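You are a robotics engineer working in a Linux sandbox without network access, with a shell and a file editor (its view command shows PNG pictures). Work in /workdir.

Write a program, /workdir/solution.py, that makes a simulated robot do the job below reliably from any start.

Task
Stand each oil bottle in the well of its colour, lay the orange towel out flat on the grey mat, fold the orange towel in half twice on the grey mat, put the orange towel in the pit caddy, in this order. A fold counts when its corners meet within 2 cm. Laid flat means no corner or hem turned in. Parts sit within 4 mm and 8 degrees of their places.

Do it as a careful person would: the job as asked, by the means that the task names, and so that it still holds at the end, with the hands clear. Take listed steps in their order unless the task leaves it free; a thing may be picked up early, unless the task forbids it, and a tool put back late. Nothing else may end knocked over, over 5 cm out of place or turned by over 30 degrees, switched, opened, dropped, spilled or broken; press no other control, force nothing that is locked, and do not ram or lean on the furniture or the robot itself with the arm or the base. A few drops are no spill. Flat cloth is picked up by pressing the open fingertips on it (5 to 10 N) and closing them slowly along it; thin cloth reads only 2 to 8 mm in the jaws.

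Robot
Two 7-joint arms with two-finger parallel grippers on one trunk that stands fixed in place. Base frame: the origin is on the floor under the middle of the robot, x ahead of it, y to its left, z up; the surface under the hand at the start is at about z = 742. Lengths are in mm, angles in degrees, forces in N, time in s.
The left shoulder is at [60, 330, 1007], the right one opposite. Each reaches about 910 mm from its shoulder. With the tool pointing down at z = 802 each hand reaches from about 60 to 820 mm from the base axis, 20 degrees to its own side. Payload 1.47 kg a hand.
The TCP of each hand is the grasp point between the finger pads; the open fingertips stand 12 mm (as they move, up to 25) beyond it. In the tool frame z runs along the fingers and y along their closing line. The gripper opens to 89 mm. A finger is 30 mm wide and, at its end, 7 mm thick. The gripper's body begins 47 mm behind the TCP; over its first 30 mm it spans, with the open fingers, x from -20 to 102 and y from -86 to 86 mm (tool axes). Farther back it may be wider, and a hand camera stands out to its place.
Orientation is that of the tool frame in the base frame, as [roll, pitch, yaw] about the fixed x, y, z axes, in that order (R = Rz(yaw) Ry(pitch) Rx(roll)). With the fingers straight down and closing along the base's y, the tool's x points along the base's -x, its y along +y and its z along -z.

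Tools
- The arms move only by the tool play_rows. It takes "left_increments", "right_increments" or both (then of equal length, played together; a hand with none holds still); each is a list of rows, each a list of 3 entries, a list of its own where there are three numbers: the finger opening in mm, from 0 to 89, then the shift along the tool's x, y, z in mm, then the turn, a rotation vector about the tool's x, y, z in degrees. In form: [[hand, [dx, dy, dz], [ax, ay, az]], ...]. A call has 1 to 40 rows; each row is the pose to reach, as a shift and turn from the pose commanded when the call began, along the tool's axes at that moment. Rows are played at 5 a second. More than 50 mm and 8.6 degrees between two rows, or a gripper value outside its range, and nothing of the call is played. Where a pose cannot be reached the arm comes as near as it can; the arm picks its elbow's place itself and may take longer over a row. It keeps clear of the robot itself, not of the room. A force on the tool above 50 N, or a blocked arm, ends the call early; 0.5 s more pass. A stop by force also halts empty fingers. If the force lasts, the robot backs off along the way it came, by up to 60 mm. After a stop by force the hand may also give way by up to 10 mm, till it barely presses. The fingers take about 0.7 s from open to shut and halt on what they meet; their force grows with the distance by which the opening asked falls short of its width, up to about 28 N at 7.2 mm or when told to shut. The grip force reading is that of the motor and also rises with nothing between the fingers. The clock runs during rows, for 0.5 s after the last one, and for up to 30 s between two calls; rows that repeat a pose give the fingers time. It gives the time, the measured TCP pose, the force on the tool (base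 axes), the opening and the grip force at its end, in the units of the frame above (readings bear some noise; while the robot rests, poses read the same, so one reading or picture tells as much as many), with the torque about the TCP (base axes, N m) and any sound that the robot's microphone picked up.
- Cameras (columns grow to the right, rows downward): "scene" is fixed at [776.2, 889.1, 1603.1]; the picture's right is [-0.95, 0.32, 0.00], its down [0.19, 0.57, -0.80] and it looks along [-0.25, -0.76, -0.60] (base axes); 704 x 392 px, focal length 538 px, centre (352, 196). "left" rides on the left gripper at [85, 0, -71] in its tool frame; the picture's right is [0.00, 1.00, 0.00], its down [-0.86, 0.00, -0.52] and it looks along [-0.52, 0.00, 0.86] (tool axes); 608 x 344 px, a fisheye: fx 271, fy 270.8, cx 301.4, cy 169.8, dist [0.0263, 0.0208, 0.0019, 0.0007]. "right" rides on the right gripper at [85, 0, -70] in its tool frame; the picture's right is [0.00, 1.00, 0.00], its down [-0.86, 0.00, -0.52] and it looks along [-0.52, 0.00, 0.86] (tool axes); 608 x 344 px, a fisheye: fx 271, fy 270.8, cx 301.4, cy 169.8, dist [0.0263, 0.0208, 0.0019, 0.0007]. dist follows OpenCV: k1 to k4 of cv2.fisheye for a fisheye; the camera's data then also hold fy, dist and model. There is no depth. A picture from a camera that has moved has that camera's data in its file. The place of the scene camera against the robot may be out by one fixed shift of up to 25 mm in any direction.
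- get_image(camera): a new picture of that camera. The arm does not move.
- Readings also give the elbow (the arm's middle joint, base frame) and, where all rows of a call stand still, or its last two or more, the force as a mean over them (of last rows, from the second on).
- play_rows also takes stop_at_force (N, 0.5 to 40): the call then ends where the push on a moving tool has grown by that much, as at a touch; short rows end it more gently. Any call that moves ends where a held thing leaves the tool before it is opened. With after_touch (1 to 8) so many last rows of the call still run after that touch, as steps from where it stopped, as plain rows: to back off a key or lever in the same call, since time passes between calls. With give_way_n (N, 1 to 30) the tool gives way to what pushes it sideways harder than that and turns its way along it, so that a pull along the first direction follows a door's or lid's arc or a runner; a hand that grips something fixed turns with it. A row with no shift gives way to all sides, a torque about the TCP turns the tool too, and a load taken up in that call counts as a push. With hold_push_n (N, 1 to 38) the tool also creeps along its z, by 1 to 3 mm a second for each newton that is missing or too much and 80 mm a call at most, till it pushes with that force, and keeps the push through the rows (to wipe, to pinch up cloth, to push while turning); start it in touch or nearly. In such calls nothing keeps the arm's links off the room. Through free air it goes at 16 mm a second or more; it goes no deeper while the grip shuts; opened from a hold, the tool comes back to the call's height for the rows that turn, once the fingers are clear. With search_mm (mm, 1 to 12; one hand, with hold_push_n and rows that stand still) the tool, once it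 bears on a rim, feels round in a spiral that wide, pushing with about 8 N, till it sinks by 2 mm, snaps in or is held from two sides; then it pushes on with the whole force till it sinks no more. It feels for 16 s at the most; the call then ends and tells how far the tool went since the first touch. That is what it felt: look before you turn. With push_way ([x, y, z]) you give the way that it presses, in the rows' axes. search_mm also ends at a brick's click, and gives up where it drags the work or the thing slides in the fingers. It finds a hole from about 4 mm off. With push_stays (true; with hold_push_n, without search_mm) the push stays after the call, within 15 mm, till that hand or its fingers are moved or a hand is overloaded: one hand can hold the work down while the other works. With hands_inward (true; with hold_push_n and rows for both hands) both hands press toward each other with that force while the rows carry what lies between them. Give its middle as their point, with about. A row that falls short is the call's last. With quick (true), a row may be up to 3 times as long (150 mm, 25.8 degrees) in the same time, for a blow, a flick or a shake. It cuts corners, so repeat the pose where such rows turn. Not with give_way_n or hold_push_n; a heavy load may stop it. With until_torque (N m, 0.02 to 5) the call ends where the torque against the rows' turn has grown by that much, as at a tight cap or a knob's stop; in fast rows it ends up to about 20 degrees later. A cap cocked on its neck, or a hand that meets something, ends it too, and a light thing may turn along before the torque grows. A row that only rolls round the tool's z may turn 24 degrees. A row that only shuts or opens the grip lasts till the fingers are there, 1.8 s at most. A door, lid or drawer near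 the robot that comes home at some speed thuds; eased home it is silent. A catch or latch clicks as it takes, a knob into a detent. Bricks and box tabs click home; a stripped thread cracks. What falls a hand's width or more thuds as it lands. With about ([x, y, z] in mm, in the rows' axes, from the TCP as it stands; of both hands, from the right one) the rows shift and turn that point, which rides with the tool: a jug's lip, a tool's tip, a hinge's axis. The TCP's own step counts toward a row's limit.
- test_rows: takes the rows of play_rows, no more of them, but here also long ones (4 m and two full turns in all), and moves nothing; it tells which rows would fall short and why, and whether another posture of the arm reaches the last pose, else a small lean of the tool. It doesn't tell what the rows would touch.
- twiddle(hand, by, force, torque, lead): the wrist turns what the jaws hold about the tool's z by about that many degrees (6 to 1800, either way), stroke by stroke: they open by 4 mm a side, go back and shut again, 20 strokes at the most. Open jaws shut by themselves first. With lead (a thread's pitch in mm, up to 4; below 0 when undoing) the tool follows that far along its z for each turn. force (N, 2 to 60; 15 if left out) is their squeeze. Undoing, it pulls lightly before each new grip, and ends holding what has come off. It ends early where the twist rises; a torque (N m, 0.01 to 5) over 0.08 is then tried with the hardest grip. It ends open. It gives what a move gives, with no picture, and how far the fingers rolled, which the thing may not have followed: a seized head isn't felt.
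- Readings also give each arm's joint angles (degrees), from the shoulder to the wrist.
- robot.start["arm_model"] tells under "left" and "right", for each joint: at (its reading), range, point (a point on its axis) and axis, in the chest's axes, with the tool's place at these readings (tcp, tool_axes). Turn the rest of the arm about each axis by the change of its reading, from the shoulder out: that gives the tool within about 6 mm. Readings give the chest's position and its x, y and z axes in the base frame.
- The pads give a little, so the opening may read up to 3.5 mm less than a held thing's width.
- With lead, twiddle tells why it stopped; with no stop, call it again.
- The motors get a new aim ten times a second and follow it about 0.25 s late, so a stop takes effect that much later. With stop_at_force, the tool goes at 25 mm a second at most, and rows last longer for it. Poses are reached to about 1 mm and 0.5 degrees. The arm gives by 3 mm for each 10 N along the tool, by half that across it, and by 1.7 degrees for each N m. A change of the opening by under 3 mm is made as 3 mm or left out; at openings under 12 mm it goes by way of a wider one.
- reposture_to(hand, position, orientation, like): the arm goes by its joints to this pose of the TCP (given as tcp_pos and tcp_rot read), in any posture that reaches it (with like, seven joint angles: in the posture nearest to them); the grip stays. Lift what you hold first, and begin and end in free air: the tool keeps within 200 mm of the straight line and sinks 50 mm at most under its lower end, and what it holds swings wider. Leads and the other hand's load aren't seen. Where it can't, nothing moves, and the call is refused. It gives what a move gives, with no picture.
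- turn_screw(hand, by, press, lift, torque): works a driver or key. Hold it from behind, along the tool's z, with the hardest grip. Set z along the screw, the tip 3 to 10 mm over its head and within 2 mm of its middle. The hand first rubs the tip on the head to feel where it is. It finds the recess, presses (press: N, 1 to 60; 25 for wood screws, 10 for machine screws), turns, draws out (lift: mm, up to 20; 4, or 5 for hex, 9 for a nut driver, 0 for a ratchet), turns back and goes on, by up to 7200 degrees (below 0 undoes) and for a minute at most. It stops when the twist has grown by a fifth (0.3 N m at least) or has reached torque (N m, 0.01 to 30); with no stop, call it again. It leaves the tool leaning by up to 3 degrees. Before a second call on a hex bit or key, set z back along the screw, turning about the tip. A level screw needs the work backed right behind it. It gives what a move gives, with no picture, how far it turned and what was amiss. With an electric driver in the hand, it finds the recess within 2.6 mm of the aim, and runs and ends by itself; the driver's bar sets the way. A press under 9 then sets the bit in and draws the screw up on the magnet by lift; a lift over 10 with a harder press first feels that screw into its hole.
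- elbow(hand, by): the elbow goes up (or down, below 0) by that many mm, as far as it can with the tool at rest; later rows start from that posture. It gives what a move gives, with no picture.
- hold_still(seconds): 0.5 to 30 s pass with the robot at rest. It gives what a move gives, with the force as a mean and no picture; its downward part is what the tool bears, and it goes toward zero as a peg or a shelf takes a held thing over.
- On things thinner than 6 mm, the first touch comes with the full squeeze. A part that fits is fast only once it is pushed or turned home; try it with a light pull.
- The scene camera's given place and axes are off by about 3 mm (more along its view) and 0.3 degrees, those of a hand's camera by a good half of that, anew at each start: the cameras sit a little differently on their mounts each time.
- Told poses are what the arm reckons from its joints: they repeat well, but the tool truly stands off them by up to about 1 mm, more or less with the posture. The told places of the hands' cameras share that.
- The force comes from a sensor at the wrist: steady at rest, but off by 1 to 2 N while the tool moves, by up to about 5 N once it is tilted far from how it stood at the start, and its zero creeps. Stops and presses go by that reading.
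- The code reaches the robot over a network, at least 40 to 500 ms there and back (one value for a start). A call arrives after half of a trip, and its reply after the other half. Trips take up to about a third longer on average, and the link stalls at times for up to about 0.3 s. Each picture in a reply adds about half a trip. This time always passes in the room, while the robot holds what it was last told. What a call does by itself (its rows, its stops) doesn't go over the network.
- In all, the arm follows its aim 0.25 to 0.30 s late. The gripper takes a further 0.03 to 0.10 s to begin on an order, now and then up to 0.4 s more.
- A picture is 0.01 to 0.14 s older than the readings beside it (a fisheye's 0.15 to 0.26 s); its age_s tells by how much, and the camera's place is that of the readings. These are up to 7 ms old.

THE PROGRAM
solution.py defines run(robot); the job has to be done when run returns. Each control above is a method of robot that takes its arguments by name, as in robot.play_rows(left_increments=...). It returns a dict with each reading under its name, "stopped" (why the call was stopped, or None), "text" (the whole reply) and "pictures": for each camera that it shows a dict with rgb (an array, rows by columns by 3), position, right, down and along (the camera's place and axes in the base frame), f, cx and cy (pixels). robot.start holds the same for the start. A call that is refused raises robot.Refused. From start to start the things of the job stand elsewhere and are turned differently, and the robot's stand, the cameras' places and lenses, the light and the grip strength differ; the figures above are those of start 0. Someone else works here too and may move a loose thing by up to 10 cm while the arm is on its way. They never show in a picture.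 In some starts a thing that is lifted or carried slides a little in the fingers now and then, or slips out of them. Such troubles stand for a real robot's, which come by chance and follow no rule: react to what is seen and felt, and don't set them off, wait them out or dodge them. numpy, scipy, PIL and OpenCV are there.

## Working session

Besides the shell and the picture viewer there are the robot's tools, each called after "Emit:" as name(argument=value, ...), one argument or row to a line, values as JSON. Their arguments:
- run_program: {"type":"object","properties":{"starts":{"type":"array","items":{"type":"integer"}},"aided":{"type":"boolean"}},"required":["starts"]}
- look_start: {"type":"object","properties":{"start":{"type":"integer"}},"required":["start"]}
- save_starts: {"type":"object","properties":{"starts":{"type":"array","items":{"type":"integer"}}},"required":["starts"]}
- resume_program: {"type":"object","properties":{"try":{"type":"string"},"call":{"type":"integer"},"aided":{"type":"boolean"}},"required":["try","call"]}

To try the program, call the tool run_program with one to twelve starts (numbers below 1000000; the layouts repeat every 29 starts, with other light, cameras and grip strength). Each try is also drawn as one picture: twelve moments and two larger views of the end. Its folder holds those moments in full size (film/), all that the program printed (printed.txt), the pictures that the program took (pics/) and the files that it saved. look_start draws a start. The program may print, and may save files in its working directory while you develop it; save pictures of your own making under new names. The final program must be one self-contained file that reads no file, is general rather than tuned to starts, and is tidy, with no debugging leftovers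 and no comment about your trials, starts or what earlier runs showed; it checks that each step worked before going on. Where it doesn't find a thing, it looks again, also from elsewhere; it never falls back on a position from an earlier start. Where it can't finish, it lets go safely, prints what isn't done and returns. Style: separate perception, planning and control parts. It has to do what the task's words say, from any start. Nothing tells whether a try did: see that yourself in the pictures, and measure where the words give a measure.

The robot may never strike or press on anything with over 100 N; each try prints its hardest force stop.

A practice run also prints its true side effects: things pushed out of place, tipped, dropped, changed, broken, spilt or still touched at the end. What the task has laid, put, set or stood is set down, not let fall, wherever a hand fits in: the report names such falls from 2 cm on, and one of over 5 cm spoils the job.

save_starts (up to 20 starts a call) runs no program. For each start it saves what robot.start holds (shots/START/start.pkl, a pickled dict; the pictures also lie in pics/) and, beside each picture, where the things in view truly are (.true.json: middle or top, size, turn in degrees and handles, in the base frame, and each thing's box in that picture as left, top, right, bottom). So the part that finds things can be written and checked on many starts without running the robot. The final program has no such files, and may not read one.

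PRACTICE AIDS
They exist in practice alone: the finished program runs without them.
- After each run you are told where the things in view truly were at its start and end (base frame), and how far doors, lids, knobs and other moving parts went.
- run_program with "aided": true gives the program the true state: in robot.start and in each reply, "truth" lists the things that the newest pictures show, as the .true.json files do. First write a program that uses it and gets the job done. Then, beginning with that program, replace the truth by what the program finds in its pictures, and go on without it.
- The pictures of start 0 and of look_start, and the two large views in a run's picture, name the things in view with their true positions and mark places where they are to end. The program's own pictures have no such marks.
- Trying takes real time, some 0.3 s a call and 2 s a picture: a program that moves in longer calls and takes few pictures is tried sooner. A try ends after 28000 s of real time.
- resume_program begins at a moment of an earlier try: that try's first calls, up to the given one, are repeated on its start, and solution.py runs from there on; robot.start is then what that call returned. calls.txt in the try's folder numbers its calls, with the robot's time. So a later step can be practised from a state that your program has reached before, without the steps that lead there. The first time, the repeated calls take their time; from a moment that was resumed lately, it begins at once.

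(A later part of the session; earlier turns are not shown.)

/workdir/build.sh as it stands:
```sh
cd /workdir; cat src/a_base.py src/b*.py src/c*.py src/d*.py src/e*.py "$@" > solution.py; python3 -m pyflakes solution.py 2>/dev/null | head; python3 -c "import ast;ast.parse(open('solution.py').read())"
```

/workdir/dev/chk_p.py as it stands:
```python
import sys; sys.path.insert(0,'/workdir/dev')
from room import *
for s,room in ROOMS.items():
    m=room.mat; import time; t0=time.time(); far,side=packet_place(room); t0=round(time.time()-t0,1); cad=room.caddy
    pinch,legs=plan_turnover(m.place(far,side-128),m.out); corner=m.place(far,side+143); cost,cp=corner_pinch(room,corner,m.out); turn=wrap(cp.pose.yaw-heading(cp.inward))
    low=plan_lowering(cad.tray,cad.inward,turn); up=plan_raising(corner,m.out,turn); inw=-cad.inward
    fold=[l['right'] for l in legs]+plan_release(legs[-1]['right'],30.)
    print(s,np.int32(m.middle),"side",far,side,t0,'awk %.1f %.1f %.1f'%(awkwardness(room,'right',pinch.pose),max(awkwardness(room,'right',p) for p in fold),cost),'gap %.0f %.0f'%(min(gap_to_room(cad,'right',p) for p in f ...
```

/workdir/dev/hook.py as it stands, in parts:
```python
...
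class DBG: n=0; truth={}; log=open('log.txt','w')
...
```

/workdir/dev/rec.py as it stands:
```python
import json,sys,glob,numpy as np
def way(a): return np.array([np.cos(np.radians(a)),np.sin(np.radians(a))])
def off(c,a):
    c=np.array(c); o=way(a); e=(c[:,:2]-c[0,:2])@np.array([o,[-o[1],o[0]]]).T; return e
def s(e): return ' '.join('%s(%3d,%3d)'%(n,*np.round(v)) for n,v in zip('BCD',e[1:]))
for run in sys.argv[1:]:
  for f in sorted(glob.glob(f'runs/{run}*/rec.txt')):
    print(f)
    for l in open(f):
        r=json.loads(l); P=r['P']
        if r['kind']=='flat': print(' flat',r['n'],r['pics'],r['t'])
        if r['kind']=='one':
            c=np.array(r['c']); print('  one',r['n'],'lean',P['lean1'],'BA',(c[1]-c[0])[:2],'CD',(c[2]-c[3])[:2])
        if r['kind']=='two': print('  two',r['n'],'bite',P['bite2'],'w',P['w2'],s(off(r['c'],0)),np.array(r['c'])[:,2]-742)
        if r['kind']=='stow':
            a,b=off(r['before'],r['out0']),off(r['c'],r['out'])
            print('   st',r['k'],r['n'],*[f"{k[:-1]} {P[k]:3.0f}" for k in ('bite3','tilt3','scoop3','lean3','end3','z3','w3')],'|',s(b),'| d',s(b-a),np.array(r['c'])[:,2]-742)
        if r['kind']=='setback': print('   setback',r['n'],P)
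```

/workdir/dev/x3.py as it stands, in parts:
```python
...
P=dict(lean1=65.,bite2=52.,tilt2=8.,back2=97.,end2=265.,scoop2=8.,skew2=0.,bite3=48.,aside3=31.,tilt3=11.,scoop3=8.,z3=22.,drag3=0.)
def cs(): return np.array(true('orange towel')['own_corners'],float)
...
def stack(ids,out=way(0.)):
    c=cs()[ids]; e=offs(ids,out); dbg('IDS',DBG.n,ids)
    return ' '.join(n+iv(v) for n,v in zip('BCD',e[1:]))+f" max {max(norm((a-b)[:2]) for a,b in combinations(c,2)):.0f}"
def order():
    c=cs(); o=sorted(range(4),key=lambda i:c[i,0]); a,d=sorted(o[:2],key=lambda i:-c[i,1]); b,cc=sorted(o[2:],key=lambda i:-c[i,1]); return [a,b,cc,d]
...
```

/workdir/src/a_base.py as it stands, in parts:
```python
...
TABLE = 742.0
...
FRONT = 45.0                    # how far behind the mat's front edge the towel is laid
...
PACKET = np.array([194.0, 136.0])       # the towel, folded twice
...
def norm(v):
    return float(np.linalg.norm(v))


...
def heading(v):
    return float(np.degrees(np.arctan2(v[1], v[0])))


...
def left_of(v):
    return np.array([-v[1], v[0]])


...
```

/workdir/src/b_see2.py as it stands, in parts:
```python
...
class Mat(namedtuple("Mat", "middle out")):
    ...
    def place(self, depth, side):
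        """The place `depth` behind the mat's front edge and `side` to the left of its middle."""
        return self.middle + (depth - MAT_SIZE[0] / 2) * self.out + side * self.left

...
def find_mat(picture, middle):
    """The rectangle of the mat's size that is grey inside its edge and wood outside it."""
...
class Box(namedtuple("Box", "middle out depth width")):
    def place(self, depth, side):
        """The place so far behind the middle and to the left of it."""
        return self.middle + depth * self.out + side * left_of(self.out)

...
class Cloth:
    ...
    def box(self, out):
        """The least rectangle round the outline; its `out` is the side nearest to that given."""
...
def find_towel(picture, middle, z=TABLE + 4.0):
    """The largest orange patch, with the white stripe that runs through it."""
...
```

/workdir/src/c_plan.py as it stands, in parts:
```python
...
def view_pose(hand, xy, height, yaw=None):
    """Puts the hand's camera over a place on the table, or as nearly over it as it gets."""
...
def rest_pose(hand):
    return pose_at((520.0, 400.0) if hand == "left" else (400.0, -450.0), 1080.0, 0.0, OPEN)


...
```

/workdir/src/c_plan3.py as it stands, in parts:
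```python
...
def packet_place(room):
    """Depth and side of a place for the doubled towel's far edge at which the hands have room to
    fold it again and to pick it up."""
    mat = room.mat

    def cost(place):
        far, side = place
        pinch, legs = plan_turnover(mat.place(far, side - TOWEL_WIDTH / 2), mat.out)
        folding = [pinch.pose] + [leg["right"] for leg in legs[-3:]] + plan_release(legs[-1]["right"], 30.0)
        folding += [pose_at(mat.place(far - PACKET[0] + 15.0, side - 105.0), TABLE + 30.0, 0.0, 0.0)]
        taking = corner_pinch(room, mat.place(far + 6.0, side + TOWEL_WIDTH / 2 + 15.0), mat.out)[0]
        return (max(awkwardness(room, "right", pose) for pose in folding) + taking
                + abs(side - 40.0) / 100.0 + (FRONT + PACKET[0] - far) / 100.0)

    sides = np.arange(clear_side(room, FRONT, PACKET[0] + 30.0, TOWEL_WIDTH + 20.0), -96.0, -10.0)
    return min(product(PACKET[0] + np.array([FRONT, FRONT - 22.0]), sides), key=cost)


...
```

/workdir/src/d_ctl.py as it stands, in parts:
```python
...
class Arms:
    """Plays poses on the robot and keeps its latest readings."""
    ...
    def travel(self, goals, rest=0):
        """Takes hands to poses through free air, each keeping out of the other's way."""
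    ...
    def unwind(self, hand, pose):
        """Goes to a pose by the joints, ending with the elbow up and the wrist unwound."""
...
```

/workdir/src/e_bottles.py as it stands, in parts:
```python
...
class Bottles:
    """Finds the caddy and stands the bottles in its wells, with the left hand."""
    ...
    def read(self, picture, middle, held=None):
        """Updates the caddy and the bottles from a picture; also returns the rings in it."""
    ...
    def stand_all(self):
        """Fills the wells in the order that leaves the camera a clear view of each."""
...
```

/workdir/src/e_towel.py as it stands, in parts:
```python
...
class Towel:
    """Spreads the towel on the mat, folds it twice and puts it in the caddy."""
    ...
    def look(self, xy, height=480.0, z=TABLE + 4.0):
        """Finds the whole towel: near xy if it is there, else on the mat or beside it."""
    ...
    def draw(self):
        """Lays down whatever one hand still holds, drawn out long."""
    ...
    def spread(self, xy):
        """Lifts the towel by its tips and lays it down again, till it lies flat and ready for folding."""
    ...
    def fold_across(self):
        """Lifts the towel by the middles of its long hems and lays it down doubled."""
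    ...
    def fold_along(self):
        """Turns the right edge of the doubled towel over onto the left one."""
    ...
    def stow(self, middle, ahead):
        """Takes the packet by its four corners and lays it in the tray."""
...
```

```bash
cd /workdir; python3 - <<'E'
t=open('src/c_plan3.py').read()
t=t.replace("+ (FRONT + PACKET[0] - far) / 100.0)","+ abs(FRONT + PACKET[0] - far) / 100.0)").replace("PACKET[0] + np.array([FRONT, FRONT - 22.0])","PACKET[0] + FRONT + np.array([0.0, -22.0, 22.0])")
open('src/c_plan3.py','w').write(t)
E
cat > dev/x5.py <<'E'
import json
REC=open('rec.txt','w')
def rec(kind,**k):
    print(json.dumps(dict(kind=kind,n=DBG.n,**{a:(np.round(b,1).tolist() if isinstance(b,(np.ndarray,float,np.floating)) else b) for a,b in k.items()},P=P)),file=REC,flush=True)
def worst(ids): return max(norm((a-b)[:2]) for a,b in combinations(cs()[ids],2))
def closeups(A,T,out):
    try: corner,out=T.cloth.stack(out)
    except Exception: return
    A.travel({'right':rest_pose('right')})
    A.look('left',view_pose('left',corner+(10*out+10*left_of(out)),200.))
E
cat > dev/e75.py <<'E'
def run(robot):
    rng=np.random.default_rng(int(abs(robot.start['left_tcp_pos'][0]*10+robot.start['right_tcp_pos'][1]*1000)))
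    A=Arms(robot)
    A.unwind('right',rest_pose('right')); A.unwind('left',rest_pose('left'))
    B=Bottles(A); B.stand_all()
    T=Towel(A,B); T.find_mat(); xy=T.mat.place(100.,400.)
    n0=DBG.n; T.spread(xy); ids=order(); rec('flat',ids=ids,c=cs()[ids],pics=DBG.n-n0,t=A.reading['time'])
    try:
        T.fold_across(); rec('one',ids=ids,c=cs()[ids]); T.fold_along(); rec('two',ids=ids,c=cs()[ids]); print('F%.0f'%worst(ids),end=' ')
        closeups(A,T,T.mat.out); rec('close',ids=ids,c=cs()[ids])
        home=T.cloth.box(T.mat.out).middle
        for k in (0,2):
            if worst(ids)>35: break
            P.update(bite3=float(rng.choice([47,53])),z3=float(rng.choice([18,25])),drag3=float(rng.choice([0,12])))
            before=cs()[ids]; out0=T.cloth.box(T.mat.out).out
            if k<2:
                T.stow(home-[4,0],T.mat.out); T.look(home,260.,TABLE+12); out=T.cloth.box(T.mat.out).out
            else:
                cad=B.caddy; T.stow(cad.tray,cad.inward)
                T.cloth=find_towel(A.look('left',view_pose('left',cad.tray,280.)),cad.tray,TABLE+14); out=T.cloth.box(cad.inward).out
            rec('stow',k=k,ids=ids,before=before,out0=np.array(heading(out0)),out=np.array(heading(out)),c=cs()[ids]); print('S%.0f'%worst(ids),end=' ')
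            closeups(A,T,out); rec('close',ids=ids,c=cs()[ids])
    except Setback as e: print('setback',e,end=' '); rec('setback'); xy=T.draw()
E
sed -i "s/('bite3','tilt3','scoop3','lean3','end3','z3','w3')/[k for k in P if k.endswith('3') and k not in ('tilt3','scoop3','aside3')]/" dev/rec.py
sh build.sh dev/x3.py; python3 dev/chk_p.py | cut -c1-90 | awk '{printf "%s:%s,%s ",$1,$(NF>0?6:1),$7}'; sh build.sh dev/x3.py dev/x5.py dev/e75.py dev/hook.py
```

```text
0:217.0,51.5 1:261.0,41.5 2:261.0,-13.5 3:239.0,41.5 4:239.0,-33.5 5:239.0,41.5 6:239.0,21.5 7:239.0,-33.5 8:239.0,41.5 9:239.0,41.5 10:239.0,-3.5 11:239.0,51.5 12:239.0,36.5 13:217.0,-8.5 14:239.0,-28.5 15:239.0,-58.5 16:239.0,41.5 17:239.0,41.5 18:239.0,36.5 19:217.0,-28.5 20:239.0,41.5 21:217.0,1.5 22:239.0,41.5 23:239.0,41.5 24:261.0,31.5 25:239.0,41.5 26:217.0,-13.5 27:261.0,41.5 28:239.0,41.5 
```

Emit:
run_program(
  starts=[104,105,106,107,108,109,110,111,112,113,114,115],
  aided=true,
)

```text
start 104: the program ran to its end; ended at 670 s after 338 calls; force stops 0; side effects: none; picture: runs/075_start104/film.png
truly, at the start (base frame, mm): pit caddy middle [724.0, 194.0, 760.0], turned -91.0 degrees; green capped oil middle [672.0, 139.0, 791.0], turned -91.0 degrees; yellow capped oil middle [673.0, 251.0, 791.0], turned -91.0 degrees; red capped oil middle [722.0, 166.0, 791.0], turned -91.0 degrees; blue capped oil middle [672.0, 195.0, 791.0], turned -91.0 degrees; purple capped oil middle [723.0, 222.0, 791.0], turned -91.0 degrees; orange towel middle [380.0, 258.0, 760.0], its own corners [[400.0, 236.0, 743.0], [464.0, 327.0, 749.0], [303.0, 271.0, 774.0], [424.0, 118.0, 750.0]], 28% lying open; grey mat top [565.0, -155.0, 741.0], turned 90.0 degrees; pit caddy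 top [744.0, 194.0, 744.0], turned 89.0 degrees; brown spares carton right bottom flap middle [600.0, 565.0, 744.0], turned to -0.0 degrees (shut 90.0, open 0.0); brown spares carton back bottom flap middle [596.0, 595.0, 751.0], turned to 0.0 degrees (shut 90.0, open 0.0); red tape gun middle [724.0, 402.0, 769.0], turned 10.0 degrees
truly, at the end (base frame, mm): pit caddy middle [724.0, 194.0, 760.0], turned -91.0 degrees; green capped oil middle [612.0, 266.0, 791.0], turned -90.0 degrees; purple capped oil middle [610.0, 124.0, 791.0], turned -91.0 degrees; orange towel middle [753.0, 185.0, 764.0], its own corners [[818.0, 246.0, 765.0], [843.0, 225.0, 747.0], [833.0, 247.0, 747.0], [832.0, 259.0, 753.0]], 23% lying open; grey mat top [565.0, -155.0, 741.0], turned 90.0 degrees; red tape gun middle [724.0, 402.0, 769.0], turned 10.0 degrees; brown spares carton right top flap middle [764.0, 565.0, 744.0], turned to -0.0 degrees (shut 90.0, open 0.0); folded club t-shirt middle [445.0, -505.0, 771.0], turned -89.0 degrees; brown spares carton back top flap middle [768.0, 595.0, 751.0], turned to 0.0 degrees (shut 90.0, open 0.0); folded club t-shirt middle [455.0, -501.0, 750.0], turned -91.0 degrees; brown spares carton back wall middle [682.0, 595.0, 751.0], turned to 178.0 degrees (shut 90.0, open 0.0); brown spares carton back bottom flap middle [596.0, 595.0, 751.0], turned to 0.0 degrees (shut 90.0, open 0.0); carton leaflet middle [1009.0, 650.0, 873.0], turned -90.0 degrees
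truly, parts that move: brown spares carton right bottom flap turns from 90 (shut) to 0 (open) degrees: -0 at the start, -0 to -0 on the way, -0 at the end; brown spares carton back bottom flap turns from 90 (shut) to 0 (open) degrees: 0 at the start, 0 to 0 on the way, 0 at the end; brown spares carton right wall turns from 90 (shut) to 0 (open) degrees: 2 at the start, 2 to 2 on the way, 2 at the end; brown spares carton back wall turns from 90 (shut) to 0 (open) degrees: 178 at the start, 178 to 178 on the way, 178 at the end; brown spares carton back top flap turns from 90 (shut) to 0 (open) degrees: 0 at the start, 0 to 0 on the way, 0 at the end; brown spares carton right top flap turns from 90 (shut) to 0 (open) degrees: -0 at the start, -0 to -0 on the way, -0 at the end
F22 S24 S36

start 105: the program crashed; ended at 254 s after 170 calls; force stops 0; side effects: none; picture: runs/075_start105/film.png
truly, at the start (base frame, mm): pit caddy middle [645.0, 30.0, 761.0], turned 76.0 degrees; green capped oil middle [709.0, 72.0, 792.0], turned 76.0 degrees; yellow capped oil middle [682.0, -37.0, 793.0], turned 76.0 degrees; red capped oil middle [653.0, 57.0, 792.0], turned 76.0 degrees; blue capped oil middle [695.0, 18.0, 793.0], turned 76.0 degrees; purple capped oil middle [640.0, 2.0, 793.0], turned 76.0 degrees; orange towel middle [337.0, 67.0, 762.0], its own corners [[342.0, 25.0, 743.0], [422.0, 111.0, 755.0], [384.0, 154.0, 772.0], [397.0, -41.0, 744.0]], 26% lying open; grey mat top [515.0, -255.0, 741.0], turned 90.0 degrees; pit caddy top [625.0, 34.0, 745.0], turned -104.0 degrees; red tape gun middle [674.0, 302.0, 769.0], turned 10.0 degrees; brown spares carton right bottom flap middle [549.0, 465.0, 744.0], turned to -0.0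 degrees (shut 90.0, open 0.0); brown spares carton back bottom flap middle [545.0, 495.0, 751.0], turned to 0.0 degrees (shut 90.0, open 0.0)
truly, at the end (base frame, mm): pit caddy middle [645.0, 30.0, 761.0], turned 76.0 degrees; green capped oil middle [708.0, 79.0, 792.0], turned 85.0 degrees; yellow capped oil middle [682.0, -37.0, 793.0], turned 76.0 degrees; red capped oil middle [654.0, 57.0, 792.0], turned 76.0 degrees; blue capped oil middle [765.0, 38.0, 793.0], turned 90.0 degrees; purple capped oil middle [772.0, 72.0, 792.0], turned 91.0 degrees; orange towel middle [337.0, 67.0, 762.0], its own corners [[342.0, 25.0, 743.0], [422.0, 111.0, 755.0], [384.0, 154.0, 772.0], [397.0, -41.0, 744.0]], 26% lying open; grey mat top [515.0, -255.0, 741.0], turned 90.0 degrees; pit caddy top [626.0, 34.0, 745.0], turned -104.0 degrees; red tape gun middle [674.0, 302.0, 769.0], turned 10.0 degrees; folded club t-shirt middle [395.0, -605.0, 771.0], turned -89.0 degrees; folded club t-shirt middle [405.0, -600.0, 750.0], turned -91.0 degrees
truly, parts that move: brown spares carton right bottom flap turns from 90 (shut) to 0 (open) degrees: -0 at the start, -0 to -0 on the way, -0 at the end; brown spares carton back bottom flap turns from 90 (shut) to 0 (open) degrees: 0 at the start, 0 to 0 on the way, 0 at the end; brown spares carton right wall turns from 90 (shut) to 0 (open) degrees: 2 at the start, 2 to 2 on the way, 2 at the end; brown spares carton back wall turns from 90 (shut) to 0 (open) degrees: 178 at the start, 178 to 178 on the way, 178 at the end; brown spares carton back top flap turns from 90 (shut) to 0 (open) degrees: 0 at the start, 0 to 0 on the way, 0 at the end
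Traceback (most recent call last):
  File "solution.py", line 1781, in run
    def run(robot): _run(_Robot(robot))
                    ~~~~^^^^^^^^^^^^^^^
  File "solution.py", line 1722, in run
    B=Bottles(A); B.stand_all()
                  ~~~~~~~~~~~^^
  File "solution.py", line 1451, in stand_all
    if not self.stand(colour):
           ~~~~~~~~~~^^^^^^^^
  File "solution.py", line 1423, in stand
    grasp = self.plan(colour)
  File "solution.py", line 1419, in plan
    return plan_bottle(self.caddy, self.standing[colour], colour, others)
                                   ~~~~~~~~~~~~~^^^^^^^^
KeyError: 'red'

start 106: the program ran to its end; ended at 509 s after 247 calls; force stops 0; side effects: none; picture: runs/075_start106/film.png
truly, at the start (base frame, mm): pit caddy middle [545.0, -20.0, 761.0], turned -175.0 degrees; green capped oil middle [485.0, 26.0, 792.0], turned -175.0 degrees; yellow capped oil middle [596.0, 37.0, 792.0], turned -175.0 degrees; red capped oil middle [517.0, -21.0, 793.0], turned -175.0 degrees; blue capped oil middle [540.0, 32.0, 792.0], turned -175.0 degrees; purple capped oil middle [573.0, -15.0, 793.0], turned -175.0 degrees; orange towel middle [307.0, 91.0, 760.0], its own corners [[322.0, 84.0, 743.0], [397.0, 156.0, 743.0], [344.0, 165.0, 775.0], [330.0, -63.0, 759.0]], 29% lying open; grey mat top [465.0, -305.0, 741.0], turned 90.0 degrees; pit caddy top [547.0, -40.0, 745.0], turned 5.0 degrees; red tape gun middle [624.0, 252.0, 769.0], turned 10.0 degrees; brown spares carton right bottom flap middle [499.0, 415.0, 744.0], turned to -0.0 degrees (shut 90.0, open 0.0); brown spares carton back bottom flap middle [495.0, 445.0, 751.0], turned to 0.0 degrees (shut 90.0, open 0.0); brown spares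 carton right wall middle [582.0, 415.0, 744.0], turned to 2.0 degrees (shut 90.0, open 0.0); brown spares carton back wall middle [582.0, 445.0, 751.0], turned to 178.0 degrees (shut 90.0, open 0.0); brown spares carton back top flap middle [668.0, 445.0, 751.0], turned to 0.0 degrees (shut 90.0, open 0.0)
truly, at the end (base frame, mm): pit caddy middle [545.0, -20.0, 761.0], turned -175.0 degrees; green capped oil middle [605.0, 101.0, 792.0], turned -175.0 degrees; yellow capped oil middle [570.0, 97.0, 792.0], turned -175.0 degrees; red capped oil middle [534.0, 94.0, 792.0], turned -176.0 degrees; blue capped oil middle [500.0, 91.0, 792.0], turned -175.0 degrees; purple capped oil middle [464.0, 87.0, 792.0], turned -175.0 degrees; orange towel middle [541.0, -42.0, 761.0], its own corners [[626.0, -108.0, 768.0], [606.0, -98.0, 754.0], [612.0, -103.0, 749.0], [608.0, -109.0, 782.0]], 26% lying open; grey mat top [465.0, -305.0, 741.0], turned 90.0 degrees; pit caddy top [547.0, -40.0, 745.0], turned 5.0 degrees; red tape gun middle [624.0, 252.0, 769.0], turned 10.0 degrees; folded club t-shirt middle [345.0, -655.0, 771.0], turned -89.0 degrees; folded club t-shirt middle [355.0, -651.0, 750.0], turned -91.0 degrees; teal club t-shirt middle [636.0, -650.0, 766.0], its own corners (two of the hem, then the upper outer ends) [[644.0, -633.0, 741.0], [586.0, -667.0, 741.0], [549.0, -689.0, 745.0], [709.0, -584.0, 741.0]], the middle of its top edge [521.0, -651.0, 741.0], 24% lying open
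truly, parts that move: brown spares carton right bottom flap turns from 90 (shut) to 0 (open) degrees: -0 at the start, -0 to -0 on the way, -0 at the end; brown spares carton back bottom flap turns from 90 (shut) to 0 (open) degrees: 0 at the start, 0 to 0 on the way, 0 at the end; brown spares carton right wall turns from 90 (shut) to 0 (open) degrees: 2 at the start, 2 to 2 on the way, 2 at the end; brown spares carton back wall turns from 90 (shut) to 0 (open) degrees: 178 at the start, 178 to 178 on the way, 178 at the end; brown spares carton back top flap turns from 90 (shut) to 0 (open) degrees: 0 at the start, 0 to 0 on the way, 0 at the end; brown spares carton right top flap turns from 90 (shut) to 0 (open) degrees: -0 at the start, -0 to -0 on the way, -0 at the end; brown spares carton front bottom flap turns from 90 (shut) to 0 (open) degrees: 0 at the start, 0 to 0 on the way, 0 at the end; brown spares carton left wall turns from 90 (shut) to 0 (open) degrees: 2 at the start, 2 to 2 on the way, 2 at the end
F18 S19 S22

start 107: the program ran to its end; ended at 577 s after 253 calls; force stops 0; side effects: none; picture: runs/075_start107/film.png
truly, at the start (base frame, mm): pit caddy middle [588.0, 262.0, 760.0], turned -90.0 degrees; green capped oil middle [536.0, 206.0, 791.0], turned -90.0 degrees; yellow capped oil middle [536.0, 318.0, 791.0], turned -90.0 degrees; red capped oil middle [586.0, 234.0, 791.0], turned -90.0 degrees; blue capped oil middle [536.0, 262.0, 791.0], turned -90.0 degrees; purple capped oil middle [586.0, 290.0, 791.0], turned -90.0 degrees; orange towel middle [257.0, 333.0, 761.0], its own corners [[263.0, 304.0, 743.0], [362.0, 354.0, 746.0], [317.0, 398.0, 755.0], [260.0, 205.0, 771.0]], 29% lying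 open; grey mat top [465.0, -105.0, 741.0], turned 90.0 degrees; red tape gun middle [624.0, 452.0, 769.0], turned 10.0 degrees; brown spares carton right bottom flap middle [499.0, 615.0, 744.0], turned to -0.0 degrees (shut 90.0, open 0.0); brown spares carton back bottom flap middle [495.0, 645.0, 751.0], turned to 0.0 degrees (shut 90.0, open 0.0); brown spares carton right wall middle [582.0, 615.0, 744.0], turned to 2.0 degrees (shut 90.0, open 0.0); brown spares carton back wall middle [582.0, 645.0, 751.0], turned to 178.0 degrees (shut 90.0, open 0.0)
truly, at the end (base frame, mm): pit caddy middle [588.0, 262.0, 760.0], turned -90.0 degrees; green capped oil middle [473.0, 333.0, 791.0], turned -91.0 degrees; yellow capped oil middle [473.0, 298.0, 791.0], turned -90.0 degrees; red capped oil middle [475.0, 262.0, 791.0], turned -91.0 degrees; blue capped oil middle [475.0, 227.0, 791.0], turned -90.0 degrees; purple capped oil middle [473.0, 191.0, 791.0], turned -90.0 degrees; orange towel middle [612.0, 264.0, 758.0], its own corners [[683.0, 328.0, 766.0], [697.0, 319.0, 747.0], [696.0, 336.0, 751.0], [696.0, 331.0, 757.0]], 26% lying open; grey mat top [465.0, -105.0, 741.0], turned 90.0 degrees; pit caddy top [608.0, 262.0, 744.0], turned 90.0 degrees; red tape gun middle [624.0, 452.0, 769.0], turned 10.0 degrees; brown spares carton right wall middle [582.0, 615.0, 744.0], turned to 2.0 degrees (shut 90.0, open 0.0); folded club t-shirt middle [345.0, -455.0, 771.0], turned -89.0 degrees; brown spares carton back top flap middle [668.0, 645.0, 751.0], turned to 0.0 degrees (shut 90.0, open 0.0); brown spares carton back wall middle [582.0, 645.0, 751.0], turned to 178.0 degrees (shut 90.0, open 0.0); brown spares carton right bottom flap middle [499.0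, 615.0, 744.0], turned to -0.0 degrees (shut 90.0, open 0.0); folded club t-shirt middle [355.0, -451.0, 750.0], turned -91.0 degrees
truly, parts that move: brown spares carton right bottom flap turns from 90 (shut) to 0 (open) degrees: -0 at the start, -0 to -0 on the way, -0 at the end; brown spares carton back bottom flap turns from 90 (shut) to 0 (open) degrees: 0 at the start, 0 to 0 on the way, 0 at the end; brown spares carton right wall turns from 90 (shut) to 0 (open) degrees: 2 at the start, 2 to 2 on the way, 2 at the end; brown spares carton back wall turns from 90 (shut) to 0 (open) degrees: 178 at the start, 178 to 178 on the way, 178 at the end; brown spares carton back top flap turns from 90 (shut) to 0 (open) degrees: 0 at the start, 0 to 0 on the way, 0 at the end; brown spares carton right top flap turns from 90 (shut) to 0 (open) degrees: -0 at the start, -0 to -0 on the way, -0 at the end
F16 S17 S17

start 108: the program crashed; ended at 593 s after 372 calls; force stops 0; side effects: none; picture: runs/075_start108/film.png
truly, at the start (base frame, mm): pit caddy middle [678.0, 102.0, 761.0], turned 78.0 degrees; green capped oil middle [740.0, 146.0, 792.0], turned 78.0 degrees; yellow capped oil middle [718.0, 37.0, 794.0], turned 78.0 degrees; red capped oil middle [686.0, 129.0, 792.0], turned 78.0 degrees; blue capped oil middle [729.0, 92.0, 793.0], turned 78.0 degrees; purple capped oil middle [674.0, 74.0, 793.0], turned 78.0 degrees; orange towel middle [418.0, 245.0, 761.0], its own corners [[423.0, 201.0, 743.0], [518.0, 280.0, 748.0], [478.0, 308.0, 784.0], [381.0, 90.0, 761.0]], 29% lying open; grey mat top [615.0, -155.0, 741.0], turned 90.0 degrees; pit caddy top [658.0, 106.0, 745.0], turned -102.0 degrees; brown spares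 carton right bottom flap middle [650.0, 565.0, 744.0], turned to -0.0 degrees (shut 90.0, open 0.0); red tape gun middle [774.0, 402.0, 769.0], turned 10.0 degrees; brown spares carton back bottom flap middle [646.0, 595.0, 751.0], turned to 0.0 degrees (shut 90.0, open 0.0)
truly, at the end (base frame, mm): pit caddy middle [678.0, 102.0, 761.0], turned 78.0 degrees; green capped oil middle [739.0, 149.0, 792.0], turned 77.0 degrees; yellow capped oil middle [783.0, 45.0, 793.0], turned 91.0 degrees; red capped oil middle [789.0, 79.0, 793.0], turned 85.0 degrees; blue capped oil middle [797.0, 114.0, 793.0], turned 87.0 degrees; purple capped oil middle [804.0, 149.0, 792.0], turned 90.0 degrees; orange towel middle [418.0, 245.0, 761.0], its own corners [[423.0, 201.0, 743.0], [518.0, 280.0, 748.0], [478.0, 308.0, 784.0], [381.0, 90.0, 761.0]], 29% lying open; grey mat top [615.0, -155.0, 741.0], turned 90.0 degrees; pit caddy top [658.0, 106.0, 745.0], turned -102.0 degrees; red tape gun middle [774.0, 402.0, 769.0], turned 10.0 degrees; folded club t-shirt middle [495.0, -505.0, 771.0], turned -89.0 degrees; folded club t-shirt middle [505.0, -501.0, 750.0], turned -91.0 degrees
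truly, parts that move: brown spares carton right bottom flap turns from 90 (shut) to 0 (open) degrees: -0 at the start, -0 to -0 on the way, -0 at the end; brown spares carton back bottom flap turns from 90 (shut) to 0 (open) degrees: 0 at the start, 0 to 0 on the way, 0 at the end; brown spares carton right wall turns from 90 (shut) to 0 (open) degrees: 2 at the start, 2 to 2 on the way, 2 at the end; brown spares carton back wall turns from 90 (shut) to 0 (open) degrees: 178 at the start, 178 to 178 on the way, 178 at the end
Traceback (most recent call last):
  File "solution.py", line 1781, in run
    def run(robot): _run(_Robot(robot))
                    ~~~~^^^^^^^^^^^^^^^
  File "solution.py", line 1722, in run
    B=Bottles(A); B.stand_all()
                  ~~~~~~~~~~~^^
  File "solution.py", line 1453, in stand_all
    raise GiveUp("not every bottle could be stood in its well")
<run_path>.GiveUp: not every bottle could be stood in its well

start 109: the program ran to its end; ended at 606 s after 314 calls; force stops 0; side effects: none; picture: runs/075_start109/film.png
truly, at the start (base frame, mm): pit caddy middle [695.0, 163.0, 761.0], turned -98.0 degrees; green capped oil middle [636.0, 114.0, 793.0], turned -98.0 degrees; yellow capped oil middle [651.0, 225.0, 792.0], turned -98.0 degrees; red capped oil middle [690.0, 135.0, 793.0], turned -98.0 degrees; blue capped oil middle [644.0, 170.0, 792.0], turned -98.0 degrees; purple capped oil middle [697.0, 191.0, 792.0], turned -98.0 degrees; orange towel middle [337.0, 214.0, 760.0], its own corners [[363.0, 166.0, 743.0], [410.0, 290.0, 751.0], [264.0, 244.0, 756.0], [424.0, 136.0, 743.0]], 25% lying open; grey mat top [565.0, -155.0, 741.0], turned 90.0 degrees; pit caddy top [715.0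, 160.0, 745.0], turned 82.0 degrees; red tape gun middle [724.0, 402.0, 769.0], turned 10.0 degrees; brown spares carton right bottom flap middle [600.0, 565.0, 744.0], turned to -0.0 degrees (shut 90.0, open 0.0)
truly, at the end (base frame, mm): pit caddy middle [695.0, 163.0, 761.0], turned -98.0 degrees; green capped oil middle [592.0, 248.0, 792.0], turned -97.0 degrees; yellow capped oil middle [587.0, 214.0, 792.0], turned -98.0 degrees; red capped oil middle [583.0, 178.0, 792.0], turned -98.0 degrees; purple capped oil middle [573.0, 108.0, 793.0], turned -98.0 degrees; orange towel middle [722.0, 154.0, 758.0], its own corners [[804.0, 209.0, 763.0], [822.0, 191.0, 748.0], [812.0, 218.0, 749.0], [808.0, 214.0, 756.0]], 27% lying open; grey mat top [565.0, -155.0, 741.0], turned 90.0 degrees; pit caddy top [715.0, 160.0, 745.0], turned 82.0 degrees; red tape gun middle [724.0, 402.0, 769.0], turned 10.0 degrees; folded club t-shirt middle [445.0, -505.0, 771.0], turned -89.0 degrees; folded club t-shirt middle [455.0, -501.0, 750.0], turned -91.0 degrees; brown spares carton right wall middle [682.0, 565.0, 744.0], turned to 2.0 degrees (shut 90.0, open 0.0); brown spares carton back top flap middle [768.0, 595.0, 751.0], turned to 0.0 degrees (shut 90.0, open 0.0); brown spares carton back wall middle [682.0, 595.0, 751.0], turned to 178.0 degrees (shut 90.0, open 0.0); brown spares carton back bottom flap middle [596.0, 595.0, 751.0], turned to 0.0 degrees (shut 90.0, open 0.0)
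truly, parts that move: brown spares carton right bottom flap turns from 90 (shut) to 0 (open) degrees: -0 at the start, -0 to -0 on the way, -0 at the end; brown spares carton back bottom flap turns from 90 (shut) to 0 (open) degrees: 0 at the start, 0 to 0 on the way, 0 at the end; brown spares carton right wall turns from 90 (shut) to 0 (open) degrees: 2 at the start, 2 to 2 on the way, 2 at the end; brown spares carton back wall turns from 90 (shut) to 0 (open) degrees: 178 at the start, 178 to 178 on the way, 178 at the end; brown spares carton back top flap turns from 90 (shut) to 0 (open) degrees: 0 at the start, 0 to 0 on the way, 0 at the end; brown spares carton right top flap turns from 90 (shut) to 0 (open) degrees: -0 at the start, -0 to -0 on the way, -0 at the end
F15 S24 S29

start 110: the program ran to its end; ended at 689 s after 340 calls; force stops 0; side effects: pressed on wallx- with the arm or base; picture: runs/075_start110/film.png
truly, at the start (base frame, mm): pit caddy middle [686.0, 209.0, 761.0], turned -179.0 degrees; green capped oil middle [630.0, 261.0, 792.0], turned -179.0 degrees; yellow capped oil middle [742.0, 262.0, 792.0], turned -179.0 degrees; red capped oil middle [658.0, 211.0, 792.0], turned -179.0 degrees; blue capped oil middle [686.0, 261.0, 792.0], turned -179.0 degrees; purple capped oil middle [714.0, 211.0, 792.0], turned -179.0 degrees; orange towel middle [322.0, 206.0, 761.0], its own corners [[341.0, 184.0, 743.0], [384.0, 288.0, 750.0], [255.0, 205.0, 766.0], [421.0, 112.0, 744.0]], 28% lying open; grey mat top [465.0, -105.0, 741.0], turned 90.0 degrees; pit caddy top [686.0, 189.0, 745.0], turned 1.0 degrees
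truly, at the end (base frame, mm): pit caddy middle [686.0, 209.0, 761.0], turned -179.0 degrees; green capped oil middle [756.0, 325.0, 792.0], turned -171.0 degrees; yellow capped oil middle [721.0, 324.0, 792.0], turned -179.0 degrees; red capped oil middle [685.0, 324.0, 792.0], turned -171.0 degrees; blue capped oil middle [650.0, 324.0, 792.0], turned -179.0 degrees; purple capped oil middle [613.0, 323.0, 792.0], turned -180.0 degrees; orange towel middle [678.0, 184.0, 760.0], its own corners [[752.0, 104.0, 749.0], [765.0, 117.0, 755.0], [747.0, 126.0, 765.0], [737.0, 98.0, 749.0]], 27% lying open; grey mat top [465.0, -105.0, 741.0], turned 90.0 degrees; pit caddy top [686.0, 189.0, 745.0], turned 1.0 degrees; folded club t-shirt middle [345.0, -455.0, 771.0], turned -89.0 degrees; folded club t-shirt middle [355.0, -451.0, 750.0], turned -91.0 degrees; red tape gun middle [624.0, 452.0, 769.0], turned 10.0 degrees; teal club t-shirt middle [636.0, -450.0, 766.0], its own corners (two of the hem, then the upper outer ends) [[644.0, -433.0, 741.0], [586.0, -467.0, 741.0], [549.0, -489.0, 745.0], [709.0, -384.0, 741.0]], the middle of its top edge [521.0, -451.0, 741.0], 24% lying open
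truly, parts that move: brown spares carton right bottom flap turns from 90 (shut) to 0 (open) degrees: -0 at the start, -0 to -0 on the way, -0 at the end; brown spares carton right wall turns from 90 (shut) to 0 (open) degrees: 2 at the start, 2 to 2 on the way, 2 at the end; brown spares carton back bottom flap turns from 90 (shut) to 0 (open) degrees: 0 at the start, 0 to 0 on the way, 0 at the end; brown spares carton back top flap turns from 90 (shut) to 0 (open) degrees: 0 at the start, 0 to 0 on the way, 0 at the end; brown spares carton back wall turns from 90 (shut) to 0 (open) degrees: 178 at the start, 178 to 178 on the way, 178 at the end; brown spares carton right top flap turns from 90 (shut) to 0 (open) degrees: -0 at the start, -0 to -0 on the way, -0 at the end
F20 S30 S34

start 111: the program ran to its end; ended at 508 s after 257 calls; force stops 0; side effects: none; picture: runs/075_start111/film.png
truly, at the start (base frame, mm): pit caddy middle [633.0, 51.0, 761.0], turned 178.0 degrees; green capped oil middle [579.0, 104.0, 792.0], turned 178.0 degrees; yellow capped oil middle [691.0, 101.0, 792.0], turned 178.0 degrees; red capped oil middle [605.0, 54.0, 792.0], turned 178.0 degrees; blue capped oil middle [635.0, 103.0, 792.0], turned 178.0 degrees; purple capped oil middle [661.0, 52.0, 792.0], turned 178.0 degrees; orange towel middle [283.0, 153.0, 761.0], its own corners [[295.0, 131.0, 743.0], [375.0, 203.0, 743.0], [217.0, 189.0, 793.0], [295.0, 7.0, 750.0]], 28% lying open; grey mat top [465.0, -255.0, 741.0], turned 90.0 degrees; pit caddy top [633.0, 30.0, 745.0], turned -2.0 degrees; red tape gun middle [624.0, 302.0, 769.0], turned 10.0 degrees; brown spares carton right bottom flap middle [499.0, 465.0, 744.0], turned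 to -0.0 degrees (shut 90.0, open 0.0); brown spares carton back bottom flap middle [495.0, 495.0, 751.0], turned to 0.0 degrees (shut 90.0, open 0.0); brown spares carton right wall middle [582.0, 465.0, 744.0], turned to 2.0 degrees (shut 90.0, open 0.0)
truly, at the end (base frame, mm): pit caddy middle [633.0, 51.0, 761.0], turned 178.0 degrees; green capped oil middle [707.0, 163.0, 792.0], turned 179.0 degrees; yellow capped oil middle [672.0, 164.0, 792.0], turned 179.0 degrees; red capped oil middle [637.0, 165.0, 792.0], turned -175.0 degrees; blue capped oil middle [600.0, 166.0, 792.0], turned 178.0 degrees; purple capped oil middle [565.0, 168.0, 792.0], turned 171.0 degrees; orange towel middle [625.0, 38.0, 762.0], its own corners [[683.0, -51.0, 763.0], [668.0, 44.0, 748.0], [695.0, -55.0, 749.0], [691.0, -55.0, 758.0]], 23% lying open; grey mat top [465.0, -255.0, 741.0], turned 90.0 degrees; pit caddy top [633.0, 30.0, 745.0], turned -2.0 degrees; folded club t-shirt middle [345.0, -605.0, 771.0], turned -89.0 degrees; red tape gun middle [624.0, 302.0, 769.0], turned 10.0 degrees; folded club t-shirt middle [355.0, -601.0, 750.0], turned -91.0 degrees; teal club t-shirt middle [636.0, -600.0, 766.0], its own corners (two of the hem, then the upper outer ends) [[644.0, -583.0, 741.0], [586.0, -617.0, 741.0], [549.0, -639.0, 745.0], [709.0, -534.0, 741.0]], the middle of its top edge [521.0, -601.0, 741.0], 24% lying open
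truly, parts that move: brown spares carton right bottom flap turns from 90 (shut) to 0 (open) degrees: -0 at the start, -0 to -0 on the way, -0 at the end; brown spares carton back bottom flap turns from 90 (shut) to 0 (open) degrees: 0 at the start, 0 to 0 on the way, 0 at the end; brown spares carton right wall turns from 90 (shut) to 0 (open) degrees: 2 at the start, 2 to 2 on the way, 2 at the end; brown spares carton back wall turns from 90 (shut) to 0 (open) degrees: 178 at the start, 178 to 178 on the way, 178 at the end; brown spares carton back top flap turns from 90 (shut) to 0 (open) degrees: 0 at the start, 0 to 0 on the way, 0 at the end; brown spares carton right top flap turns from 90 (shut) to 0 (open) degrees: -0 at the start, -0 to -0 on the way, -0 at the end; brown spares carton front bottom flap turns from 90 (shut) to 0 (open) degrees: 0 at the start, 0 to 0 on the way, 0 at the end; brown spares carton left bottom flap turns from 90 (shut) to 0 (open) degrees: 0 at the start, 0 to 0 on the way, 0 at the end
F19 S22 S103

start 112: the program ran to its end; ended at 646 s after 297 calls; force stops 0; side effects: none; picture: runs/075_start112/film.png
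truly, at the start (base frame, mm): pit caddy middle [705.0, 103.0, 760.0], turned -86.0 degrees; green capped oil middle [657.0, 43.0, 791.0], turned -86.0 degrees; yellow capped oil middle [650.0, 155.0, 791.0], turned -86.0 degrees; red capped oil middle [705.0, 74.0, 791.0], turned -86.0 degrees; blue capped oil middle [654.0, 99.0, 791.0], turned -86.0 degrees; purple capped oil middle [702.0, 130.0, 791.0], turned -86.0 degrees; orange towel middle [399.0, 67.0, 762.0], its own corners [[409.0, 59.0, 743.0], [487.0, 128.0, 750.0], [439.0, 156.0, 771.0], [443.0, -71.0, 745.0]], 27% lying open; grey mat top [565.0, -255.0, 741.0], turned 90.0 degrees; pit caddy top [725.0, 104.0, 744.0], turned 94.0 degrees; red tape gun middle [724.0, 302.0, 769.0], turned 10.0 degrees; brown spares carton right bottom flap middle [600.0, 465.0, 744.0], turned to -0.0 degrees (shut 90.0, open 0.0); brown spares carton back bottom flap middle [596.0, 495.0, 751.0], turned to 0.0 degrees (shut 90.0, open 0.0); brown spares carton right wall middle [682.0, 465.0, 744.0], turned to 2.0 degrees (shut 90.0, open 0.0); brown spares carton back wall middle [682.0, 495.0, 751.0], turned to 178.0 degrees (shut 90.0, open 0.0)
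truly, at the end (base frame, mm): pit caddy middle [705.0, 103.0, 760.0], turned -86.0 degrees; green capped oil middle [587.0, 167.0, 791.0], turned -86.0 degrees; yellow capped oil middle [589.0, 131.0, 791.0], turned -85.0 degrees; red capped oil middle [591.0, 96.0, 791.0], turned -86.0 degrees; blue capped oil middle [594.0, 59.0, 791.0], turned -86.0 degrees; purple capped oil middle [597.0, 25.0, 791.0], turned -86.0 degrees; orange towel middle [743.0, 103.0, 759.0], its own corners [[818.0, 157.0, 767.0], [803.0, 167.0, 747.0], [808.0, 176.0, 751.0], [812.0, 179.0, 756.0]], 25% lying open; grey mat top [565.0, -255.0, 741.0], turned 90.0 degrees; red tape gun middle [724.0, 302.0, 769.0], turned 10.0 degrees; brown spares carton right top flap middle [764.0, 465.0, 744.0], turned to -0.0 degrees (shut 90.0, open 0.0); brown spares carton back top flap middle [768.0, 495.0, 751.0], turned to 0.0 degrees (shut 90.0, open 0.0); brown spares carton back wall middle [682.0, 495.0, 751.0], turned to 178.0 degrees (shut 90.0, open 0.0); folded club t-shirt middle [445.0, -605.0, 771.0], turned -89.0 degrees; brown spares carton back bottom flap middle [596.0, 495.0, 751.0], turned to 0.0 degrees (shut 90.0, open 0.0); folded club t-shirt middle [455.0, -601.0, 750.0], turned -91.0 degrees; carton leaflet middle [1009.0, 550.0, 873.0], turned -90.0 degrees
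truly, parts that move: brown spares carton right bottom flap turns from 90 (shut) to 0 (open) degrees: -0 at the start, -0 to -0 on the way, -0 at the end; brown spares carton back bottom flap turns from 90 (shut) to 0 (open) degrees: 0 at the start, 0 to 0 on the way, 0 at the end; brown spares carton right wall turns from 90 (shut) to 0 (open) degrees: 2 at the start, 2 to 2 on the way, 2 at the end; brown spares carton back wall turns from 90 (shut) to 0 (open) degrees: 178 at the start, 178 to 178 on the way, 178 at the end; brown spares carton back top flap turns from 90 (shut) to 0 (open) degrees: 0 at the start, 0 to 0 on the way, 0 at the end; brown spares carton front bottom flap turns from 90 (shut) to 0 (open) degrees: 0 at the start, 0 to 0 on the way, 0 at the end; brown spares carton right top flap turns from 90 (shut) to 0 (open) degrees: -0 at the start, -0 to -0 on the way, -0 at the end; brown spares carton left bottom flap turns from 90 (shut) to 0 (open) degrees: 0 at the start, 0 to 0 on the way, 0 at the end
F15 S18 S23

start 113: the program ran to its end; ended at 611 s after 321 calls; force stops 0; side effects: none; picture: runs/075_start113/film.png
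truly, at the start (base frame, mm): pit caddy middle [671.0, 30.0, 761.0], turned -21.0 degrees; green capped oil middle [705.0, -38.0, 793.0], turned -21.0 degrees; yellow capped oil middle [601.0, 2.0, 793.0], turned -21.0 degrees; red capped oil middle [697.0, 19.0, 793.0], turned -21.0 degrees; blue capped oil middle [653.0, -18.0, 793.0], turned -21.0 degrees; purple capped oil middle [644.0, 38.0, 793.0], turned -21.0 degrees; orange towel middle [379.0, 120.0, 761.0], its own corners [[393.0, 127.0, 743.0], [472.0, 178.0, 758.0], [411.0, 195.0, 755.0], [423.0, -12.0, 743.0]], 28% lying open; grey mat top [565.0, -255.0, 741.0], turned 90.0 degrees; pit caddy top [678.0, 49.0, 745.0], turned 159.0 degrees; red tape gun middle [724.0, 302.0, 769.0], turned 10.0 degrees; brown spares carton right bottom flap middle [599.0, 465.0, 744.0], turned to -0.0 degrees (shut 90.0, open 0.0)
truly, at the end (base frame, mm): pit caddy middle [671.0, 30.0, 761.0], turned -21.0 degrees; green capped oil middle [565.0, -51.0, 793.0], turned -11.0 degrees; yellow capped oil middle [599.0, -64.0, 793.0], turned -21.0 degrees; red capped oil middle [631.0, -76.0, 793.0], turned -15.0 degrees; blue capped oil middle [664.0, -89.0, 793.0], turned -10.0 degrees; purple capped oil middle [698.0, -102.0, 793.0], turned -14.0 degrees; orange towel middle [682.0, 42.0, 759.0], its own corners [[647.0, 144.0, 760.0], [658.0, 151.0, 748.0], [659.0, 136.0, 750.0], [670.0, 135.0, 773.0]], 27% lying open; grey mat top [565.0, -255.0, 741.0], turned 90.0 degrees; pit caddy top [678.0, 49.0, 745.0], turned 159.0 degrees; red tape gun middle [724.0, 302.0, 769.0], turned 10.0 degrees; brown spares carton right bottom flap middle [599.0, 465.0, 744.0], turned to -0.0 degrees (shut 90.0, open 0.0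); brown spares carton right wall middle [682.0, 465.0, 744.0], turned to 2.0 degrees (shut 90.0, open 0.0); brown spares carton back bottom flap middle [595.0, 495.0, 751.0], turned to 0.0 degrees (shut 90.0, open 0.0); brown spares carton back wall middle [682.0, 495.0, 751.0], turned to 178.0 degrees (shut 90.0, open 0.0); folded club t-shirt middle [445.0, -605.0, 771.0], turned -89.0 degrees; folded club t-shirt middle [455.0, -600.0, 750.0], turned -91.0 degrees
truly, parts that move: brown spares carton right bottom flap turns from 90 (shut) to 0 (open) degrees: -0 at the start, -0 to -0 on the way, -0 at the end; brown spares carton back bottom flap turns from 90 (shut) to 0 (open) degrees: 0 at the start, 0 to 0 on the way, 0 at the end; brown spares carton right wall turns from 90 (shut) to 0 (open) degrees: 2 at the start, 2 to 2 on the way, 2 at the end; brown spares carton back wall turns from 90 (shut) to 0 (open) degrees: 178 at the start, 178 to 178 on the way, 178 at the end; brown spares carton front bottom flap turns from 90 (shut) to 0 (open) degrees: 0 at the start, 0 to 0 on the way, 0 at the end; brown spares carton back top flap turns from 90 (shut) to 0 (open) degrees: 0 at the start, 0 to 0 on the way, 0 at the end; brown spares carton right top flap turns from 90 (shut) to 0 (open) degrees: -0 at the start, -0 to -0 on the way, -0 at the end
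F21 S25 S25

start 114: the program ran to its end; ended at 593 s after 283 calls; force stops 0; side effects: none; picture: runs/075_start114/film.png
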